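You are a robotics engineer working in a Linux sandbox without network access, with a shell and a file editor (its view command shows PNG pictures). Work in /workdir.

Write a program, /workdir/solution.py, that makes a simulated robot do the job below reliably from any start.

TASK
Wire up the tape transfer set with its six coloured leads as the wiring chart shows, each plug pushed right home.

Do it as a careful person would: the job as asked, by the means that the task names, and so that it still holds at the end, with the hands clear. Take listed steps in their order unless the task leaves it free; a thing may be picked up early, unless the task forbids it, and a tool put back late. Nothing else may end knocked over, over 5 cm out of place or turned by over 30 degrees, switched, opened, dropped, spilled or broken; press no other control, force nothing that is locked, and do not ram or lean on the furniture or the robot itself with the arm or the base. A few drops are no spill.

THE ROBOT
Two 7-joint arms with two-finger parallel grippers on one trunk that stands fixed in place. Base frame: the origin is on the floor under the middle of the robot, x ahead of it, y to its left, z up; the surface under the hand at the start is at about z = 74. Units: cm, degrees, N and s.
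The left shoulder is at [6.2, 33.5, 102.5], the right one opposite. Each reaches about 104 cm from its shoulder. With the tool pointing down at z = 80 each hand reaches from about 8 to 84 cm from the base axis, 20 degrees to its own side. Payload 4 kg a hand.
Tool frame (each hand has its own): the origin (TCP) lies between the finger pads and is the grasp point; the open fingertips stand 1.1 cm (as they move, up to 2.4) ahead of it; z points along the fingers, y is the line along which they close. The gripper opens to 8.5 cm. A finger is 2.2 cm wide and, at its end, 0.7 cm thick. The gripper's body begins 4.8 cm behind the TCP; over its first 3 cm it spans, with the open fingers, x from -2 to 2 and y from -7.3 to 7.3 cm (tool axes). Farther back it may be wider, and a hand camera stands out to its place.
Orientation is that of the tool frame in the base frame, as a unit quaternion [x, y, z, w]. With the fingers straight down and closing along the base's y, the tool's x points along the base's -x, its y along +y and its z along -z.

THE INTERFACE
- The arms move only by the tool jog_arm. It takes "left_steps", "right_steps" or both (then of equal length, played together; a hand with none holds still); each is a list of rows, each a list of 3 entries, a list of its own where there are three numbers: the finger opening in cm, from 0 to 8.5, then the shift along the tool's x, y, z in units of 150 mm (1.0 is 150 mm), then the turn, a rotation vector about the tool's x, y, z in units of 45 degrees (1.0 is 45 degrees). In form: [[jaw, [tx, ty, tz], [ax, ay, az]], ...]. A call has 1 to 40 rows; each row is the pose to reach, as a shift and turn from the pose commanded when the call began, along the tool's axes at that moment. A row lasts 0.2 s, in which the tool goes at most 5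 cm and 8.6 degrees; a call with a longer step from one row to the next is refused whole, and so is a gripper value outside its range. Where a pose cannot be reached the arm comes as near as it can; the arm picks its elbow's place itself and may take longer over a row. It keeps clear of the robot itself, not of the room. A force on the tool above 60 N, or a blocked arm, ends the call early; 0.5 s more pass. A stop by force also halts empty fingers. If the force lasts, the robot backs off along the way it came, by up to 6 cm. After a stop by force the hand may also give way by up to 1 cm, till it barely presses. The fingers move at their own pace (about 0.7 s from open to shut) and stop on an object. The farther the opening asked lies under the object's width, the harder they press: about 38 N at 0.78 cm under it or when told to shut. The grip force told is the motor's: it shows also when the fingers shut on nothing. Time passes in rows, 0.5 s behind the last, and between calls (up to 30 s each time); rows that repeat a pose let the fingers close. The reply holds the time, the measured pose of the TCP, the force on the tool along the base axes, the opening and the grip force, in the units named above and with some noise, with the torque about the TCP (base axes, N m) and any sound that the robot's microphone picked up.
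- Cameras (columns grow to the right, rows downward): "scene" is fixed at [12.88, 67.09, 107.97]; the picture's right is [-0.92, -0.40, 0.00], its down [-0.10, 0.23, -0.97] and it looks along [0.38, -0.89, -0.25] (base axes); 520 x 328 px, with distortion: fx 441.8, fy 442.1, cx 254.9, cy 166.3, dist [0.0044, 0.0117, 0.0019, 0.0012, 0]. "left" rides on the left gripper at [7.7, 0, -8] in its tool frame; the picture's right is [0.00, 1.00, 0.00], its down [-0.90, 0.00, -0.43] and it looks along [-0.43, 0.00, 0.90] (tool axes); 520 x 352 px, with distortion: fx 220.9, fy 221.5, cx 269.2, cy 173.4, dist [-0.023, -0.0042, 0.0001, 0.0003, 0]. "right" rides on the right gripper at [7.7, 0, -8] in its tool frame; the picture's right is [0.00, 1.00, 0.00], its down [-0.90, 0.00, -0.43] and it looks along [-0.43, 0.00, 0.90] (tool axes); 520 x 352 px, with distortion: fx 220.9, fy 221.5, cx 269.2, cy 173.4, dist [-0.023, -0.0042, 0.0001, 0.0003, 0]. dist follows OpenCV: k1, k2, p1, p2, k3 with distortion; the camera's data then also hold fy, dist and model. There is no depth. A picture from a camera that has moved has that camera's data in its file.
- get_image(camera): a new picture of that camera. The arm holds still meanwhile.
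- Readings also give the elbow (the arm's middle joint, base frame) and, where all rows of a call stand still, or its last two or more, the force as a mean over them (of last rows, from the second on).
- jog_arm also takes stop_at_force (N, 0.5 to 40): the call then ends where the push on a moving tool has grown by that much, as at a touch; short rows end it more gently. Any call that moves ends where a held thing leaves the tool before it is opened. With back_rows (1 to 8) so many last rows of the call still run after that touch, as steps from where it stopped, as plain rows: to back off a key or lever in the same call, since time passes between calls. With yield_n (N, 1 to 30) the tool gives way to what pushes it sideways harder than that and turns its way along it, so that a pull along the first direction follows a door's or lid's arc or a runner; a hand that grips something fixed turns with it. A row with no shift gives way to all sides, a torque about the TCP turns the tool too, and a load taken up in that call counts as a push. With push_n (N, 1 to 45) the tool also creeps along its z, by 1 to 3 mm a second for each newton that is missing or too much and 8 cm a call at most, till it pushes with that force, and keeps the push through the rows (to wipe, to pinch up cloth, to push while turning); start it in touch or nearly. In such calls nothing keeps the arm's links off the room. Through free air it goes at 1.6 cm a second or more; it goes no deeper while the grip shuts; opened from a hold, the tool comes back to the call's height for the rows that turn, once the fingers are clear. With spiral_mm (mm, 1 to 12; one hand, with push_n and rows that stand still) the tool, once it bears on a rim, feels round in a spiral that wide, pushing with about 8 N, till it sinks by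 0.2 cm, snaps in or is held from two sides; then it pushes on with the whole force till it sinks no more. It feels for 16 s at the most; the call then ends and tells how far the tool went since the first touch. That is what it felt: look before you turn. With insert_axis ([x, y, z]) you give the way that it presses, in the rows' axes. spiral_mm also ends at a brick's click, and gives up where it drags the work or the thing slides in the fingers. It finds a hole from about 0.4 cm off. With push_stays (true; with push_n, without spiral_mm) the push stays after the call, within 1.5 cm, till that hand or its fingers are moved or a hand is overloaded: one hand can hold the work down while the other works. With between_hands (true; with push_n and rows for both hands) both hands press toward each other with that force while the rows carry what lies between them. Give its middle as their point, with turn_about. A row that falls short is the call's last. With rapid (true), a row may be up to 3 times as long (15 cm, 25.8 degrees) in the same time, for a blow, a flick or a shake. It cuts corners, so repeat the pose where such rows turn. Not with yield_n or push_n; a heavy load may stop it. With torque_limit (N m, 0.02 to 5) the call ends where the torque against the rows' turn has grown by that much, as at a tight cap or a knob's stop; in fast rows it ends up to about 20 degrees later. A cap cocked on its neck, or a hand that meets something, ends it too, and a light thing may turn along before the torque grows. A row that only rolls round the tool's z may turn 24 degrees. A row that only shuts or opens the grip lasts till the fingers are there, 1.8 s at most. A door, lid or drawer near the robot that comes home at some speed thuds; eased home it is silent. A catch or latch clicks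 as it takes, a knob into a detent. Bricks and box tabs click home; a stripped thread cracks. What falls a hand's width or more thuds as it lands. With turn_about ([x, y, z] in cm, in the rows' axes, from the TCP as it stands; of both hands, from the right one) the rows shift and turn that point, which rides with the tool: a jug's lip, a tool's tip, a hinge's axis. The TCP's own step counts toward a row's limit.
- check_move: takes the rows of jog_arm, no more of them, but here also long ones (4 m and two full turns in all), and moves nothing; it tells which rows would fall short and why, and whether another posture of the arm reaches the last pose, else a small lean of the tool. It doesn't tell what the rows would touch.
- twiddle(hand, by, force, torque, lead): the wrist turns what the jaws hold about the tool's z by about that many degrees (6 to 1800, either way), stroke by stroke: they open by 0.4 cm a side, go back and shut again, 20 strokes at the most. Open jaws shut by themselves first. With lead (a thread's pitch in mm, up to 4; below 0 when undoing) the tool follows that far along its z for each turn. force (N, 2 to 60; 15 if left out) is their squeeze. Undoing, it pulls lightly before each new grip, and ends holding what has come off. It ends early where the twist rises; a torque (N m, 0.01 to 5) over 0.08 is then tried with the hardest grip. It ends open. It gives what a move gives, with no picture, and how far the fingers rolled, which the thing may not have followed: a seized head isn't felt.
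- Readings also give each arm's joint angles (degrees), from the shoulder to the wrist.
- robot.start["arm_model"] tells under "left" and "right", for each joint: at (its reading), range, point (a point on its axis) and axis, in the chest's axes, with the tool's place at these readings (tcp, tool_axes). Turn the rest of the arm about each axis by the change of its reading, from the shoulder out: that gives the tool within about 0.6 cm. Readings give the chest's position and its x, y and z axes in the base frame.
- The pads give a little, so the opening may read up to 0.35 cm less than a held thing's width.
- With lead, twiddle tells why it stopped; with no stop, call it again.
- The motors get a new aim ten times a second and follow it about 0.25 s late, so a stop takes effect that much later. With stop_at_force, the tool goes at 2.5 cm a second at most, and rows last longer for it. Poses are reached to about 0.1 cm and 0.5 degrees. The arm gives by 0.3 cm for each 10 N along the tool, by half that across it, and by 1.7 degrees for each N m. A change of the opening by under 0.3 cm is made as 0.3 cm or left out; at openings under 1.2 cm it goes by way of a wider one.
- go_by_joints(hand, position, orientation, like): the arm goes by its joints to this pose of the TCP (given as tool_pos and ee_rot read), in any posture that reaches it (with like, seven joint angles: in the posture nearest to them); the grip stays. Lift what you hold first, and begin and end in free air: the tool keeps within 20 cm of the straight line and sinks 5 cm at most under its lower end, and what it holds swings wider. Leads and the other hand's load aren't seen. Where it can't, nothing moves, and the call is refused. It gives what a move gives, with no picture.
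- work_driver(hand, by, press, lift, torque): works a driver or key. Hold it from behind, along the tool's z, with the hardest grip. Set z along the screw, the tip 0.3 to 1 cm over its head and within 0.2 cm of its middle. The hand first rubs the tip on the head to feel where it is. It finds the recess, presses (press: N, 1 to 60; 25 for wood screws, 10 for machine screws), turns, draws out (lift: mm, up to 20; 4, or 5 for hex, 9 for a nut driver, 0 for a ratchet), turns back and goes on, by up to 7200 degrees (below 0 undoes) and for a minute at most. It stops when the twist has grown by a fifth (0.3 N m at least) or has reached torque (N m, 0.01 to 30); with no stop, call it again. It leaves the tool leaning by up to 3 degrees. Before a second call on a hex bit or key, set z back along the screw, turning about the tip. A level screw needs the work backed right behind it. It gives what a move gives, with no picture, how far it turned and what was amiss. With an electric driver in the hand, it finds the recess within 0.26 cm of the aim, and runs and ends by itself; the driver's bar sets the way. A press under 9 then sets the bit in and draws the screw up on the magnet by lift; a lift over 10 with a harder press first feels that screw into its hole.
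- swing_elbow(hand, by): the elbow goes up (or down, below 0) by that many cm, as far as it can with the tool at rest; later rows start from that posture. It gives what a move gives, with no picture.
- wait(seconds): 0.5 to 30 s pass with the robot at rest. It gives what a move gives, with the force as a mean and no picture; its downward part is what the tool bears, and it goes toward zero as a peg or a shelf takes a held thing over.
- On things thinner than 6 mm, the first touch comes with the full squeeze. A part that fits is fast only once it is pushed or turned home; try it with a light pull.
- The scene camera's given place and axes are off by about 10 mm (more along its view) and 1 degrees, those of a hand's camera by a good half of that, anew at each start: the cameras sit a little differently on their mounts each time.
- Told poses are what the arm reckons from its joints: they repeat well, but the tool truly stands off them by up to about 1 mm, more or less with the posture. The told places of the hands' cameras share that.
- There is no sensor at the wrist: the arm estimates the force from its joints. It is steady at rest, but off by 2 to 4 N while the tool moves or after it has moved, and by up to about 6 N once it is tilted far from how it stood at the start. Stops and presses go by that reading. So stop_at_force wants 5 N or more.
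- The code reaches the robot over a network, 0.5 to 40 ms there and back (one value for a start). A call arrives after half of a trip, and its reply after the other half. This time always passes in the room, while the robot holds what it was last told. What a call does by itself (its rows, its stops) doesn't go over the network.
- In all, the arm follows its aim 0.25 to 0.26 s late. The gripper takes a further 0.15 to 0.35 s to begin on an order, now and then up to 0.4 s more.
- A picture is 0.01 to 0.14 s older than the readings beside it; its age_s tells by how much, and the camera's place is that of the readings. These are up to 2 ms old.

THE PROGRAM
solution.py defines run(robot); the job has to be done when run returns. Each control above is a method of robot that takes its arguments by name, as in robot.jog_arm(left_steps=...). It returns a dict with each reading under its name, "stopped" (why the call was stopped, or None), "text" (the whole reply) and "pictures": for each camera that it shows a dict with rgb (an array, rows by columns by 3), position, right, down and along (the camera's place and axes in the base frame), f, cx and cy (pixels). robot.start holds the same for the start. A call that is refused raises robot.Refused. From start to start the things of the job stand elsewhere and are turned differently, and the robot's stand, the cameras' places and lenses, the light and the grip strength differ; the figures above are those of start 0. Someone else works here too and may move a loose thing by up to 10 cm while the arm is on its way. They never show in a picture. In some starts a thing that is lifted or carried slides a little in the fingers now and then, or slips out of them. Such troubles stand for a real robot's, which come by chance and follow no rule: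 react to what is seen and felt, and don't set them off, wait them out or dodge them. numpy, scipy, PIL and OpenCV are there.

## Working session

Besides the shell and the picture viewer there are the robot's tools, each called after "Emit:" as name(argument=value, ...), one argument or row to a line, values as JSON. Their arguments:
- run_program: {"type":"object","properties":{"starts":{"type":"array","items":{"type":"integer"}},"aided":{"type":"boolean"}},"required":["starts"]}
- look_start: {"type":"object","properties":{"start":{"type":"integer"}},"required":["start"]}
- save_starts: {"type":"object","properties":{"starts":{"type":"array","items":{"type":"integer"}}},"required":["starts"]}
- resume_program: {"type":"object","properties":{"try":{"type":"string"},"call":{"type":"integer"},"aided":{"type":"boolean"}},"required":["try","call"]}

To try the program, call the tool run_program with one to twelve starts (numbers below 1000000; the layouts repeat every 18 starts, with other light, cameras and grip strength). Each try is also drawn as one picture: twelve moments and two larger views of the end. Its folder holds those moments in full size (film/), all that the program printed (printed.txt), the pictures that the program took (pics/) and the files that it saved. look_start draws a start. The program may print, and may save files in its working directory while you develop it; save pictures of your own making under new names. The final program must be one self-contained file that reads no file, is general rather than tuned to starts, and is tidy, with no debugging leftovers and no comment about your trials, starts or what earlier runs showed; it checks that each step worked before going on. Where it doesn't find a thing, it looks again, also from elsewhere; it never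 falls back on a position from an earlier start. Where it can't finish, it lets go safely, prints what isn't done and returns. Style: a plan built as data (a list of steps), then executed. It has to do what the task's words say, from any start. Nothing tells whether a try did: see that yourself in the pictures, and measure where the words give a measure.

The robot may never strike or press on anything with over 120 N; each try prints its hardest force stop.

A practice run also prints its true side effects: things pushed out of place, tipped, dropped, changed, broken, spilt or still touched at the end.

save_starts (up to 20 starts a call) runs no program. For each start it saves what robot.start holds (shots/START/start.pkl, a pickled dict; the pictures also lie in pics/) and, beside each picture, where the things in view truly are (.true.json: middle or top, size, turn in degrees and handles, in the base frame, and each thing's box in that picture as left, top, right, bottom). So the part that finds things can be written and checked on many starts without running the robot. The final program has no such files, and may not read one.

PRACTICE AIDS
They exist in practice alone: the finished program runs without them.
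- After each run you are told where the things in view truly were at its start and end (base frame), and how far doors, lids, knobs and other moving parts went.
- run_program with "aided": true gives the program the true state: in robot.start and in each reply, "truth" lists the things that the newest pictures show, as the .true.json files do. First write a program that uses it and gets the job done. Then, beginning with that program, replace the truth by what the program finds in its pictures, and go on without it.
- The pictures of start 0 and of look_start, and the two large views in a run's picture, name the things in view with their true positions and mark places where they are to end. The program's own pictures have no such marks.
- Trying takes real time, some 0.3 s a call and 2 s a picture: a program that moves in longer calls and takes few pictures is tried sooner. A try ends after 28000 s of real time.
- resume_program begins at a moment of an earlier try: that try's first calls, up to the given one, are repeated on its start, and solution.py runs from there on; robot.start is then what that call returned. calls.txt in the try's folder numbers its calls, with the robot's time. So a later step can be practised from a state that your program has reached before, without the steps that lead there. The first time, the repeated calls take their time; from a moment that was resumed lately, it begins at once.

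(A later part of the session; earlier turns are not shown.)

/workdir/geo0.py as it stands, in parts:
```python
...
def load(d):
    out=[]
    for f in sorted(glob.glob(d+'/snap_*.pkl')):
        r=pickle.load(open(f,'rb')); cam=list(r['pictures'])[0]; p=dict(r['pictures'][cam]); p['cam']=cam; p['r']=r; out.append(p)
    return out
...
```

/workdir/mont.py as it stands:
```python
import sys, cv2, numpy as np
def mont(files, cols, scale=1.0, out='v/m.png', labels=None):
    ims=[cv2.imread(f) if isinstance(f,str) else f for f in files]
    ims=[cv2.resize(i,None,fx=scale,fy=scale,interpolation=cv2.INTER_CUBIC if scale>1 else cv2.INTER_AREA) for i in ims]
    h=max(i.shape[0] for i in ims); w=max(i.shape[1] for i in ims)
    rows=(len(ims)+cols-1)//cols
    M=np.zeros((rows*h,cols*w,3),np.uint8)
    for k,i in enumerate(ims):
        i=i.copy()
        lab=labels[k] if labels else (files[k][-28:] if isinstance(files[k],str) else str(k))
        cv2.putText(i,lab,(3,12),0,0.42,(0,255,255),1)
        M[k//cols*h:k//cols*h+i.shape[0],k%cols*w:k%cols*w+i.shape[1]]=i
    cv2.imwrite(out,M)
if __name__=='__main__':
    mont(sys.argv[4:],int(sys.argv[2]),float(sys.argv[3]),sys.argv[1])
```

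Emit:
run_program(
  starts=[700,701,702,703,704,705,706,707,708,709,710,711],
)

```text
start 700: the program ran to its end; ended at 944 s after 630 calls; force stops 0; side effects: none; picture: runs/031_start700/film.png
truly, at the start (base frame, cm): yellow lead middle [43.8, 11.9, 74.3]; yellow plug middle [41.4, 35.9, 74.6], turned 2.0 degrees; yellow plug middle [44.9, -12.1, 74.6], turned 180.0 degrees; white lead middle [40.7, 3.0, 74.3]; white plug middle [43.1, 27.0, 74.7], turned -3.0 degrees; white plug middle [37.0, -20.8, 74.6], turned 173.0 degrees; red lead middle [41.4, 14.3, 74.3]; red plug middle [46.2, 37.8, 74.6], turned -5.0 degrees; red plug middle [36.4, -9.2, 74.6], turned 168.0 degrees; grey lead middle [49.0, 5.0, 74.3]; grey plug middle [46.9, 29.0, 74.6], turned 11.0 degrees; grey plug middle [49.0, -19.0, 74.5], turned 179.0 degrees; green lead middle [32.6, -10.0, 74.2]; green plug middle [31.6, 14.3, 74.5], turned 2.0 degrees; green plug middle [33.6, -34.3, 74.5], turned -178.0 degrees; blue lead middle [47.1, 12.9, 74.3]
truly, at the end (base frame, cm): yellow lead middle [44.3, 17.1, 76.2]; yellow plug middle [55.1, 28.1, 78.0], turned -90.0 degrees; yellow plug middle [55.1, 15.5, 78.0], turned -89.0 degrees; white lead middle [43.6, 15.2, 75.9]; white plug middle [55.0, 24.7, 78.0], turned -90.0 degrees; white plug middle [55.1, 12.1, 78.0], turned -90.0 degrees; red lead middle [42.9, 15.3, 75.8]; red plug middle [55.1, 21.3, 78.0], turned -91.0 degrees; red plug middle [55.0, 8.7, 78.0], turned -90.0 degrees; grey lead middle [43.5, -5.2, 76.0]; grey plug middle [55.1, 4.5, 78.0], turned -90.0 degrees; grey plug middle [55.1, -12.5, 78.0], turned -90.0 degrees; green lead middle [43.5, -7.6, 75.8]; green plug middle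 [55.3, 0.5, 78.0], turned -90.0 degrees; green plug middle [55.2, -17.5, 78.0], turned -90.0 degrees; blue lead middle [44.6, -13.3, 76.0]

start 701: the program ran to its end; ended at 1155 s after 737 calls; force stops 0; side effects: none; picture: runs/031_start701/film.png
truly, at the start (base frame, cm): yellow lead middle [45.1, -10.6, 74.3]; yellow plug middle [42.7, 13.4, 74.6], turned 5.0 degrees; yellow plug middle [48.7, -34.5, 74.6], turned -167.0 degrees; white lead middle [27.8, -19.8, 74.3]; white plug middle [29.1, 4.4, 74.6], turned -3.0 degrees; white plug middle [26.4, -43.9, 74.6], turned 177.0 degrees; red lead middle [35.7, -3.9, 74.3]; red plug middle [32.9, 20.0, 74.6], turned 2.0 degrees; red plug middle [38.4, -27.9, 74.6], turned -173.0 degrees; grey lead middle [51.6, -18.7, 74.3]; grey plug middle [49.8, 5.3, 74.5], turned 4.0 degrees; grey plug middle [53.3, -42.8, 74.5], turned -176.0 degrees; green lead middle [34.5, -13.2, 74.3]; green plug middle [37.8, 10.8, 74.5], turned -18.0 degrees; green plug middle [34.1, -37.5, 74.5], turned 180.0 degrees; blue lead middle [44.8, -30.1, 74.2]
truly, at the end (base frame, cm): yellow lead middle [43.2, -0.6, 76.0]; yellow plug middle [55.1, 8.1, 78.0], turned -90.0 degrees; yellow plug middle [55.1, -4.5, 78.0], turned -90.0 degrees; white lead middle [42.6, -1.4, 76.0]; white plug middle [55.0, 4.7, 78.0], turned -91.0 degrees; white plug middle [55.1, -7.9, 78.0], turned -89.0 degrees; red lead middle [42.7, -5.9, 75.9]; red plug middle [55.1, 1.3, 78.0], turned -90.0 degrees; red plug middle [55.1, -11.3, 78.0], turned -89.0 degrees; grey lead middle [43.6, -25.4, 75.8]; grey plug middle [55.1, -15.5, 78.0], turned -90.0 degrees; grey plug middle [55.1, -32.5, 78.0], turned -90.0 degrees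; green lead middle [43.3, -29.5, 75.8]; green plug middle [55.2, -19.5, 78.0], turned -90.0 degrees; green plug middle [55.4, -37.5, 78.0], turned -90.0 degrees; blue lead middle [43.8, -35.5, 76.0]

start 702: the program ran to its end; ended at 1057 s after 697 calls; force stops 0; side effects: none; picture: runs/031_start702/film.png
truly, at the start (base frame, cm): yellow lead middle [42.8, -9.7, 74.4]; yellow plug middle [39.1, 14.1, 74.6], turned 8.0 degrees; yellow plug middle [46.4, -33.6, 74.6], turned -171.0 degrees; white lead middle [21.2, -18.5, 74.3]; white plug middle [20.3, 5.7, 74.6], turned 2.0 degrees; white plug middle [21.9, -42.6, 74.6], turned -178.0 degrees; red lead middle [30.6, -13.1, 74.3]; red plug middle [26.9, 10.8, 74.6], turned 9.0 degrees; red plug middle [34.0, -37.0, 74.6], turned -171.0 degrees; grey lead middle [42.6, -19.6, 74.3]; grey plug middle [44.4, 4.5, 74.5], turned -4.0 degrees; grey plug middle [40.9, -43.6, 74.5], turned 176.0 degrees; green lead middle [31.0, -32.4, 74.2]; green plug middle [27.2, -8.4, 74.5], turned 15.0 degrees; green plug middle [33.4, -56.7, 74.5], turned -175.0 degrees; blue lead middle [36.8, -20.3, 74.2]
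truly, at the end (base frame, cm): yellow lead middle [38.1, -0.6, 76.0]; yellow plug middle [50.0, 8.1, 78.0], turned -91.0 degrees; yellow plug middle [50.0, -4.5, 78.0], turned -88.0 degrees; white lead middle [37.6, -0.7, 76.2]; white plug middle [50.1, 4.7, 78.0], turned -91.0 degrees; white plug middle [50.1, -7.9, 78.0], turned -90.0 degrees; red lead middle [37.6, -5.2, 75.9]; red plug middle [50.1, 1.3, 78.0], turned -90.0 degrees; red plug middle [50.1, -11.3, 78.0], turned -89.0 degrees; grey lead middle [38.1, -24.2, 75.8]; grey plug middle [50.1, -15.5, 78.0], turned -90.0 degrees; grey plug middle [50.1, -32.5, 78.0], turned -90.0 degrees; green lead middle [38.1, -27.8, 75.9]; green plug middle [50.3, -19.5, 78.0], turned -90.0 degrees; green plug middle [50.4, -37.5, 78.0], turned -90.0 degrees; blue lead middle [39.0, -35.4, 75.8]

start 703: the program ran to its end; ended at 996 s after 666 calls; force stops 0; side effects: none; picture: runs/031_start703/film.png
truly, at the start (base frame, cm): yellow lead middle [38.2, 6.3, 74.3]; yellow plug middle [36.0, 30.4, 74.6], turned 5.0 degrees; yellow plug middle [40.3, -17.8, 74.6], turned -175.0 degrees; white lead middle [26.6, -3.8, 74.4]; white plug middle [24.5, 20.0, 74.6], turned 2.0 degrees; white plug middle [35.5, -25.3, 74.6], turned -139.0 degrees; red lead middle [36.5, -4.6, 74.3]; red plug middle [34.4, 19.5, 74.6], turned 4.0 degrees; red plug middle [38.1, -28.6, 74.6], turned -176.0 degrees; grey lead middle [46.2, -17.4, 74.3]; grey plug middle [46.6, 6.7, 74.5], turned -1.0 degrees; grey plug middle [45.8, -41.5, 74.5], turned 179.0 degrees; green lead middle [26.4, -18.2, 74.2]; green plug middle [27.0, 6.1, 74.5], turned -1.0 degrees; green plug middle [25.8, -42.6, 74.5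], turned 179.0 degrees; blue lead middle [34.8, -13.6, 74.3]
truly, at the end (base frame, cm): yellow lead middle [38.1, 10.4, 75.7]; yellow plug middle [50.1, 18.1, 78.0], turned -90.0 degrees; yellow plug middle [50.0, 5.5, 78.0], turned -89.0 degrees; white lead middle [37.7, 8.8, 76.0]; white plug middle [50.1, 14.7, 78.0], turned -90.0 degrees; white plug middle [50.1, 2.1, 78.1], turned -90.0 degrees; red lead middle [38.7, 2.0, 75.6]; red plug middle [50.1, 11.3, 78.0], turned -90.0 degrees; red plug middle [50.1, -1.3, 78.0], turned -90.0 degrees; grey lead middle [38.6, -15.5, 75.7]; grey plug middle [50.1, -5.5, 78.0], turned -90.0 degrees; grey plug middle [50.1, -22.5, 78.0], turned -90.0 degrees; green lead middle [38.2, -18.1, 75.9]; green plug middle [50.4, -9.5, 78.0], turned -90.0 degrees; green plug middle [50.4, -27.5, 78.0], turned -90.0 degrees; blue lead middle [38.8, -25.3, 75.8]

start 704: the program ran to its end; ended at 1217 s after 814 calls; force stops 0; side effects: none; picture: runs/031_start704/film.png
truly, at the start (base frame, cm): yellow lead middle [52.7, -2.6, 74.3]; yellow plug middle [54.6, 21.5, 74.6], turned -3.0 degrees; yellow plug middle [48.9, -26.4, 74.6], turned 166.0 degrees; white lead middle [32.5, -4.8, 74.3]; white plug middle [34.2, 19.3, 74.6], turned -4.0 degrees; white plug middle [30.5, -28.9, 74.6], turned 176.0 degrees; red lead middle [47.9, 0.1, 74.3]; red plug middle [48.6, 24.3, 74.6], turned -2.0 degrees; red plug middle [47.0, -24.0, 74.6], turned 178.0 degrees; grey lead middle [54.0, -13.8, 74.3]; grey plug middle [55.4, 10.3, 74.7], turned -1.0 degrees; grey plug middle [52.5, -37.8, 74.5], turned 177.0 degrees; green lead middle [39.9, -0.1, 74.2]; green plug middle [40.4, 24.3, 74.5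], turned -1.0 degrees; green plug middle [39.4, -24.4, 74.5], turned 179.0 degrees; blue lead middle [43.3, -10.6, 74.2]
truly, at the end (base frame, cm): yellow lead middle [43.4, 8.9, 75.9]; yellow plug middle [55.1, 18.1, 78.0], turned -90.0 degrees; yellow plug middle [55.1, 5.5, 78.0], turned -90.0 degrees; white lead middle [42.6, 7.8, 75.8]; white plug middle [55.0, 14.7, 78.0], turned -91.0 degrees; white plug middle [55.1, 2.1, 78.0], turned -89.0 degrees; red lead middle [42.7, 6.2, 76.1]; red plug middle [55.1, 11.3, 78.0], turned -90.0 degrees; red plug middle [55.1, -1.3, 78.0], turned -90.0 degrees; grey lead middle [43.6, -15.5, 75.7]; grey plug middle [55.1, -5.5, 78.0], turned -90.0 degrees; grey plug middle [55.1, -22.5, 78.0], turned -90.0 degrees; green lead middle [43.1, -18.0, 75.9]; green plug middle [55.3, -9.5, 78.0], turned -90.0 degrees; green plug middle [55.3, -27.5, 78.0], turned -90.0 degrees; blue lead middle [43.9, -25.7, 75.9]

start 705: the program ran to its end; ended at 1082 s after 706 calls; force stops 0; side effects: none; picture: runs/031_start705/film.png
truly, at the start (base frame, cm): yellow lead middle [58.8, 4.1, 74.3]; yellow plug middle [62.8, 27.9, 74.6], turned -13.0 degrees; yellow plug middle [57.5, -19.9, 74.6], turned -177.0 degrees; white lead middle [38.6, 3.6, 74.3]; white plug middle [40.8, 27.7, 74.6], turned -5.0 degrees; white plug middle [36.2, -20.4, 74.6], turned 175.0 degrees; red lead middle [48.3, 3.1, 74.4]; red plug middle [48.5, 27.1, 74.6], turned -2.0 degrees; red plug middle [45.7, -20.9, 74.6], turned 175.0 degrees; grey lead middle [62.3, -3.2, 74.3]; grey plug middle [64.8, 20.8, 74.5], turned -9.0 degrees; grey plug middle [61.3, -27.2, 74.5], turned 179.0 degrees; green lead middle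 [48.8, -15.0, 74.2]; green plug middle [42.9, 8.4, 74.5], turned 5.0 degrees; green plug middle [56.0, -38.1, 74.5], turned -165.0 degrees; blue lead middle [52.0, -3.3, 74.2]
truly, at the end (base frame, cm): yellow lead middle [53.2, 14.8, 75.8]; yellow plug middle [65.0, 23.1, 78.0], turned -90.0 degrees; yellow plug middle [65.1, 10.5, 78.0], turned -90.0 degrees; white lead middle [52.7, 14.5, 76.0]; white plug middle [65.1, 19.7, 78.0], turned -90.0 degrees; white plug middle [65.1, 7.1, 78.0], turned -90.0 degrees; red lead middle [52.7, 9.2, 75.9]; red plug middle [65.1, 16.3, 78.0], turned -90.0 degrees; red plug middle [65.1, 3.7, 78.0], turned -90.0 degrees; grey lead middle [53.9, -11.4, 75.7]; grey plug middle [65.1, -0.5, 78.0], turned -90.0 degrees; grey plug middle [65.0, -17.5, 78.0], turned -89.0 degrees; green lead middle [53.1, -13.2, 75.8]; green plug middle [65.3, -4.5, 78.0], turned -90.0 degrees; green plug middle [65.3, -22.5, 78.0], turned -91.0 degrees; blue lead middle [54.0, -20.1, 75.8]

start 706: the program ran to its end; ended at 983 s after 649 calls; force stops 0; side effects: none; picture: runs/031_start706/film.png
truly, at the start (base frame, cm): yellow lead middle [44.0, -11.8, 74.3]; yellow plug middle [43.0, 12.3, 74.6], turned 2.0 degrees; yellow plug middle [44.9, -36.0, 74.6], turned -178.0 degrees; white lead middle [33.4, -9.9, 74.3]; white plug middle [30.0, 14.0, 74.6], turned 8.0 degrees; white plug middle [36.6, -33.8, 74.6], turned -172.0 degrees; red lead middle [35.5, -2.5, 74.3]; red plug middle [31.9, 21.3, 74.6], turned 8.0 degrees; red plug middle [39.0, -26.4, 74.6], turned -172.0 degrees; grey lead middle [50.1, -21.2, 74.3]; grey plug middle [51.0, 2.9, 74.5], turned -2.0 degrees; grey plug middle [49.3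, -45.3, 74.5], turned 178.0 degrees; green lead middle [30.7, -25.2, 74.2]; green plug middle [26.4, -1.2, 74.5], turned 10.0 degrees; green plug middle [35.1, -49.2, 74.5], turned -170.0 degrees; blue lead middle [41.9, -19.9, 74.2]
truly, at the end (base frame, cm): yellow lead middle [43.2, 4.4, 75.9]; yellow plug middle [55.1, 13.1, 78.0], turned -90.0 degrees; yellow plug middle [55.0, 0.5, 78.0], turned -89.0 degrees; white lead middle [42.6, 3.9, 76.1]; white plug middle [55.1, 9.7, 78.0], turned -90.0 degrees; white plug middle [55.1, -2.9, 78.0], turned -90.0 degrees; red lead middle [42.7, -1.1, 75.9]; red plug middle [55.1, 6.3, 78.0], turned -90.0 degrees; red plug middle [55.1, -6.3, 78.0], turned -90.0 degrees; grey lead middle [43.6, -20.5, 75.7]; grey plug middle [55.1, -10.5, 78.0], turned -90.0 degrees; grey plug middle [55.1, -27.5, 78.0], turned -89.0 degrees; green lead middle [43.1, -22.8, 75.9]; green plug middle [55.3, -14.5, 78.0], turned -90.0 degrees; green plug middle [55.3, -32.5, 78.0], turned -90.0 degrees; blue lead middle [43.9, -30.0, 75.9]

start 707: the program ran to its end; ended at 1504 s after 923 calls; force stops 0; side effects: none; picture: runs/031_start707/film.png
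truly, at the start (base frame, cm): yellow lead middle [43.2, -14.3, 74.6]; yellow plug middle [45.5, 9.6, 74.6], turned -2.0 degrees; yellow plug middle [41.1, -38.3, 74.6], turned -175.0 degrees; white lead middle [26.3, -14.5, 74.3]; white plug middle [21.1, 9.1, 74.6], turned 12.0 degrees; white plug middle [31.4, -38.1, 74.6], turned -168.0 degrees; red lead middle [33.7, -7.5, 74.3]; red plug middle [35.6, 16.5, 74.6], turned -5.0 degrees; red plug middle [31.7, -31.6, 74.6], turned 175.0 degrees; grey lead middle [43.5, -21.5, 74.3]; grey plug middle [43.1, 2.6, 74.5], turned 0.0 degrees; grey plug middle [45.9, -45.1, 74.6], turned -163.0 degrees; green lead middle [32.1, -28.1, 74.2]; green plug middle [25.6, -4.6, 74.5], turned 16.0 degrees; green plug middle [38.7, -51.5, 74.5], turned -164.0 degrees; blue lead middle [41.1, -28.6, 74.3]
truly, at the end (base frame, cm): yellow lead middle [38.3, -1.0, 76.0]; yellow plug middle [50.0, 8.1, 78.0], turned -92.0 degrees; yellow plug middle [50.1, -4.5, 78.0], turned -80.0 degrees; white lead middle [37.6, -1.2, 76.1]; white plug middle [50.0, 4.7, 78.0], turned -90.0 degrees; white plug middle [50.1, -7.9, 78.0], turned -90.0 degrees; red lead middle [37.6, -5.4, 75.9]; red plug middle [50.1, 1.3, 78.0], turned -90.0 degrees; red plug middle [50.2, -11.3, 78.0], turned -90.0 degrees; grey lead middle [38.8, -25.8, 75.9]; grey plug middle [50.1, -15.5, 78.0], turned -90.0 degrees; grey plug middle [50.1, -32.5, 78.0], turned -90.0 degrees; green lead middle [38.8, -27.1, 75.7]; green plug middle [50.2, -19.5, 78.0], turned -90.0 degrees; green plug middle [50.2, -37.5, 78.0], turned -90.0 degrees; blue lead middle [39.6, -33.9, 75.6]

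start 708: the program ran to its end; ended at 974 s after 638 calls; force stops 0; side effects: none; picture: runs/031_start708/film.png
truly, at the start (base frame, cm): yellow lead middle [54.2, 6.6, 74.3]; yellow plug middle [59.1, 30.3, 74.6], turned -12.0 degrees; yellow plug middle [49.1, -17.0, 74.6], turned 168.0 degrees; white lead middle [33.1, -6.2, 74.3]; white plug middle [33.0, 18.0, 74.6], turned 0.0 degrees; white plug middle [32.9, -30.3, 74.6], turned 180.0 degrees; red lead middle [41.6, -3.0, 74.3]; red plug middle [40.5, 21.1, 74.6], turned 3.0 degrees; red plug middle [42.7, -27.2, 74.6], turned -177.0 degrees; grey lead middle [58.0, -4.4, 74.3]; grey plug middle [58.2, 19.7, 74.7], turned -2.0 degrees; grey plug middle [58.4, -28.5, 74.5], turned -179.0 degrees; green lead middle [40.3, -17.3, 74.2]; green plug middle [39.2, 7.1, 74.5], turned 3.0 degrees; green plug middle [41.4, -41.6, 74.5], turned -177.0 degrees; blue lead middle [46.6, -18.8, 74.2]
truly, at the end (base frame, cm): yellow lead middle [47.9, 10.6, 75.8]; yellow plug middle [60.1, 18.1, 78.0], turned -90.0 degrees; yellow plug middle [60.0, 5.5, 78.0], turned -89.0 degrees; white lead middle [47.6, 9.2, 76.1]; white plug middle [60.1, 14.7, 78.0], turned -90.0 degrees; white plug middle [60.0, 2.1, 78.0], turned -90.0 degrees; red lead middle [47.6, 4.6, 76.0]; red plug middle [60.1, 11.3, 78.0], turned -90.0 degrees; red plug middle [60.1, -1.3, 78.0], turned -90.0 degrees; grey lead middle [48.5, -15.2, 75.7]; grey plug middle [60.1, -5.5, 78.0], turned -90.0 degrees; grey plug middle [60.1, -22.5, 78.0], turned -90.0 degrees; green lead middle [48.1, -18.1, 75.9]; green plug middle [60.3, -9.5, 78.0], turned -90.0 degrees; green plug middle [60.3, -27.5, 78.0], turned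 -90.0 degrees; blue lead middle [48.9, -25.2, 75.9]

start 709: the program ran to its end; ended at 1129 s after 735 calls; force stops 0; side effects: none; picture: runs/031_start709/film.png
truly, at the start (base frame, cm): yellow lead middle [45.8, -1.6, 74.3]; yellow plug middle [53.0, 21.3, 74.6], turned -27.0 degrees; yellow plug middle [41.7, -25.3, 74.6], turned 170.0 degrees; white lead middle [34.7, 9.1, 74.3]; white plug middle [38.0, 33.0, 74.6], turned -8.0 degrees; white plug middle [31.2, -14.8, 74.6], turned 172.0 degrees; red lead middle [49.5, 5.0, 74.3]; red plug middle [46.9, 28.9, 74.6], turned 6.0 degrees; red plug middle [49.9, -19.1, 74.6], turned -177.0 degrees; grey lead middle [54.4, -11.2, 74.3]; grey plug middle [54.4, 12.9, 74.5], turned 0.0 degrees; grey plug middle [54.4, -35.3, 74.5], turned 180.0 degrees; green lead middle [39.0, -4.3, 74.2]; green plug middle [44.3, 19.5, 74.5], turned -13.0 degrees; green plug middle [33.8, -28.1, 74.5], turned 167.0 degrees; blue lead middle [47.2, -9.3, 74.4]
truly, at the end (base frame, cm): yellow lead middle [47.8, 16.1, 75.8]; yellow plug middle [60.1, 23.1, 78.0], turned -91.0 degrees; yellow plug middle [60.1, 10.5, 78.0], turned -90.0 degrees; white lead middle [47.7, 14.4, 75.9]; white plug middle [60.1, 19.7, 78.0], turned -91.0 degrees; white plug middle [60.0, 7.1, 78.0], turned -89.0 degrees; red lead middle [47.7, 9.6, 76.0]; red plug middle [60.1, 16.3, 78.0], turned -91.0 degrees; red plug middle [60.1, 3.7, 78.0], turned -90.0 degrees; grey lead middle [48.4, -10.0, 75.6]; grey plug middle [60.1, -0.5, 78.0], turned -90.0 degrees; grey plug middle [60.1, -17.5, 78.0], turned -89.0 degrees; green lead middle [48.1, -12.8, 75.9]; green plug middle [60.3, -4.5, 78.0], turned -90.0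 degrees; green plug middle [60.3, -22.5, 78.0], turned -90.0 degrees; blue lead middle [48.9, -20.3, 75.9]

start 710: the program ran to its end; ended at 1181 s after 767 calls; force stops 0; side effects: none; picture: runs/031_start710/film.png
truly, at the start (base frame, cm): yellow lead middle [46.0, -4.0, 74.3]; yellow plug middle [48.1, 20.0, 74.6], turned -9.0 degrees; yellow plug middle [45.0, -28.1, 74.6], turned 176.0 degrees; white lead middle [32.2, -11.7, 74.4]; white plug middle [26.7, 11.8, 74.6], turned 9.0 degrees; white plug middle [38.8, -34.8, 74.6], turned -165.0 degrees; red lead middle [44.1, -11.4, 74.3]; red plug middle [43.8, 12.8, 74.6], turned 1.0 degrees; red plug middle [44.3, -35.5, 74.6], turned -179.0 degrees; grey lead middle [48.1, -10.3, 74.3]; grey plug middle [49.8, 13.8, 74.5], turned -9.0 degrees; grey plug middle [47.5, -34.4, 74.5], turned 179.0 degrees; green lead middle [34.0, -22.5, 74.2]; green plug middle [33.8, 1.8, 74.5], turned 1.0 degrees; green plug middle [34.7, -46.8, 74.5], turned -178.0 degrees; blue lead middle [41.1, -21.3, 74.2]
truly, at the end (base frame, cm): yellow lead middle [43.6, 4.0, 76.3]; yellow plug middle [55.1, 13.1, 78.0], turned -90.0 degrees; yellow plug middle [55.1, 0.5, 78.0], turned -89.0 degrees; white lead middle [42.6, 4.0, 76.1]; white plug middle [55.1, 9.7, 78.0], turned -90.0 degrees; white plug middle [55.1, -2.9, 78.0], turned -89.0 degrees; red lead middle [42.6, -0.1, 75.9]; red plug middle [55.1, 6.3, 78.0], turned -90.0 degrees; red plug middle [55.1, -6.3, 78.0], turned -90.0 degrees; grey lead middle [43.1, -19.2, 75.8]; grey plug middle [55.1, -10.5, 78.0], turned -90.0 degrees; grey plug middle [55.1, -27.5, 78.0], turned -90.0 degrees; green lead middle [43.3, -24.2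, 75.7]; green plug middle [55.4, -14.5, 78.0], turned -90.0 degrees; green plug middle [55.4, -32.5, 78.0], turned -90.0 degrees; blue lead middle [44.0, -29.6, 75.7]

start 711: the program ran to its end; ended at 1337 s after 825 calls; force stops 0; side effects: none; picture: runs/031_start711/film.png
truly, at the start (base frame, cm): yellow lead middle [52.2, -8.4, 74.3]; yellow plug middle [50.7, 15.7, 74.6], turned 4.0 degrees; yellow plug middle [53.8, -32.5, 74.6], turned -175.0 degrees; white lead middle [41.1, -13.7, 74.3]; white plug middle [38.3, 10.3, 74.6], turned 8.0 degrees; white plug middle [44.7, -37.6, 74.6], turned -165.0 degrees; red lead middle [44.7, -7.0, 74.3]; red plug middle [41.1, 16.9, 74.6], turned 9.0 degrees; red plug middle [48.2, -30.9, 74.6], turned -171.0 degrees; grey lead middle [61.3, -16.8, 74.3]; grey plug middle [60.6, 7.3, 74.5], turned 2.0 degrees; grey plug middle [62.0, -40.9, 74.5], turned -178.0 degrees; green lead middle [43.9, -21.5, 74.2]; green plug middle [40.5, 2.7, 74.5], turned 9.0 degrees; green plug middle [46.6, -45.7, 74.5], turned -175.0 degrees; blue lead middle [53.5, -21.2, 74.2]
truly, at the end (base frame, cm): yellow lead middle [52.8, 1.7, 75.7]; yellow plug middle [65.1, 8.1, 78.0], turned -90.0 degrees; yellow plug middle [65.1, -4.5, 78.0], turned -90.0 degrees; white lead middle [52.6, -1.5, 76.1]; white plug middle [65.1, 4.7, 78.0], turned -90.0 degrees; white plug middle [65.0, -7.9, 78.0], turned -90.0 degrees; red lead middle [52.6, -5.4, 76.0]; red plug middle [65.1, 1.3, 78.0], turned -90.0 degrees; red plug middle [65.2, -11.3, 78.0], turned -90.0 degrees; grey lead middle [53.5, -25.0, 75.8]; grey plug middle [65.1, -15.5, 78.0], turned -90.0 degrees; grey plug middle [65.1, -32.5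, 78.0], turned -90.0 degrees; green lead middle [53.4, -29.3, 75.8]; green plug middle [65.4, -19.5, 78.0], turned -90.0 degrees; green plug middle [65.4, -37.5, 78.0], turned -90.0 degrees; blue lead middle [53.8, -35.4, 76.0]
```

```bash
cd /workdir && python - <<'EOF'
import glob,json
fs=sorted(glob.glob('runs/031_start707/pics/*')); print(len(fs),[f.split('/')[-1] for f in fs[-6:]])
j=[f for f in fs if f.endswith('.json')]
if j: print(open(j[-1]).read()[:600])
EOF
for d in runs/031_start*; do echo -n "$(wc -c < $d/printed.txt) "; done; tail -3 runs/031_start707/calls.txt | cut -c1-200; grep -c snap runs/031_start7*/calls.txt | tr '\n' ' '
```

```text
340 ['978_right.json', '978_right.png', '980_right.json', '980_right.png', '982_right.json', '982_right.png']
{"position": [41.49, -43.85, 99.96], "right": [0.0908, 0.9958, 0.0079], "down": [0.9319, -0.0877, 0.3519], "along": [0.3512, -0.0246, -0.9361], "f": 220.9, "cx": 269.2, "cy": 173.4, "fy": 221.5, "dist": [-0.023, -0.0042, 0.0001, 0.0003, 0], "model": "radial", "age_s": 0.08}
0 0 0 0 0 0 0 0 0 0 0 0 921 1500.1 s get_image
922 1501.7 s jog_arm
923 1504.0 s go_by_joints
runs/031_start700/calls.txt:0 runs/031_start701/calls.txt:0 runs/031_start702/calls.txt:0 runs/031_start703/calls.txt:0 runs/031_start704/calls.txt:0 runs/031_start705/calls.txt:0 runs/031_start706/calls.txt:0 runs/031_start707/calls.txt:0 runs/031_start708/calls.txt:0 runs/031_start709/calls.txt:0 runs/031_start710/calls.txt:0 runs/031_start711/calls.txt:0 
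```

```bash
cd /workdir && cat > fin.py <<'EOF'
# fin.py RUNPREFIX : crops of the last inspection pictures around the blue sockets (and others on request)
import sys,glob,json,cv2,numpy as np
from mont import mont
ORG={0:(51.45,8.1),1:(51.45,18.1),2:(56.45,18.1),3:(66.45,23.1),4:(56.45,13.1),5:(51.45,8.1),6:(61.45,18.1),7:(61.45,23.1),8:(56.45,13.1),9:(66.45,8.1),
     12:(51.45,28.1),13:(56.45,18.1),14:(66.45,28.1),15:(56.45,23.1),16:(56.45,28.1),17:(56.45,8.1)}
ORG.update(eval(sys.argv[3]) if len(sys.argv)>3 else {})
def crop(d,dy,half=55):
    x,y=ORG[int(d.split('start')[1])%18]; P=np.array([x-2,y+dy,78.])
    fs=sorted(glob.glob(d+'/pics/*.json'),key=lambda f:int(f.split('/')[-1].split('_')[0]))[-14:]
    best=None
    for f in fs:
        j=json.load(open(f))
        if 'scene' in f: continue
        w=P-j['position']; s=np.array([w@j['right'],w@j['down'],w@j['along']])
        c=abs(abs(w[1])-4)
        if best is None or c<best[0]: best=(c,f,j['f']*s[0]/s[2]+j['cx'],j['fy']*s[1]/s[2]+j['cy'])
    im=cv2.imread(best[1][:-4]+'png'); im=(255*(im/255)**.7).astype(np.uint8)
    return cv2.resize(cv2.getRectSubPix(im,(2*half,2*half),best[2:]),(210,210),interpolation=cv2.INTER_CUBIC)[::-1,::-1].copy()
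ims=[];lab=[]
for d in sorted(glob.glob('runs/%s*'%sys.argv[1])):
    for dy in eval(sys.argv[2]): ims.append(crop(d,dy,45)); lab.append('%s y%g'%(d[-3:],dy))
mont(ims,6,1,'v/m.png',lab)
EOF
python fin.py 031 '(-31.3,-56)' && cp v/m.png v/blue031.png && python fin.py 031_start707 '(0,-12.6,-16,-19.4)' 
```

```text
(no output)
```

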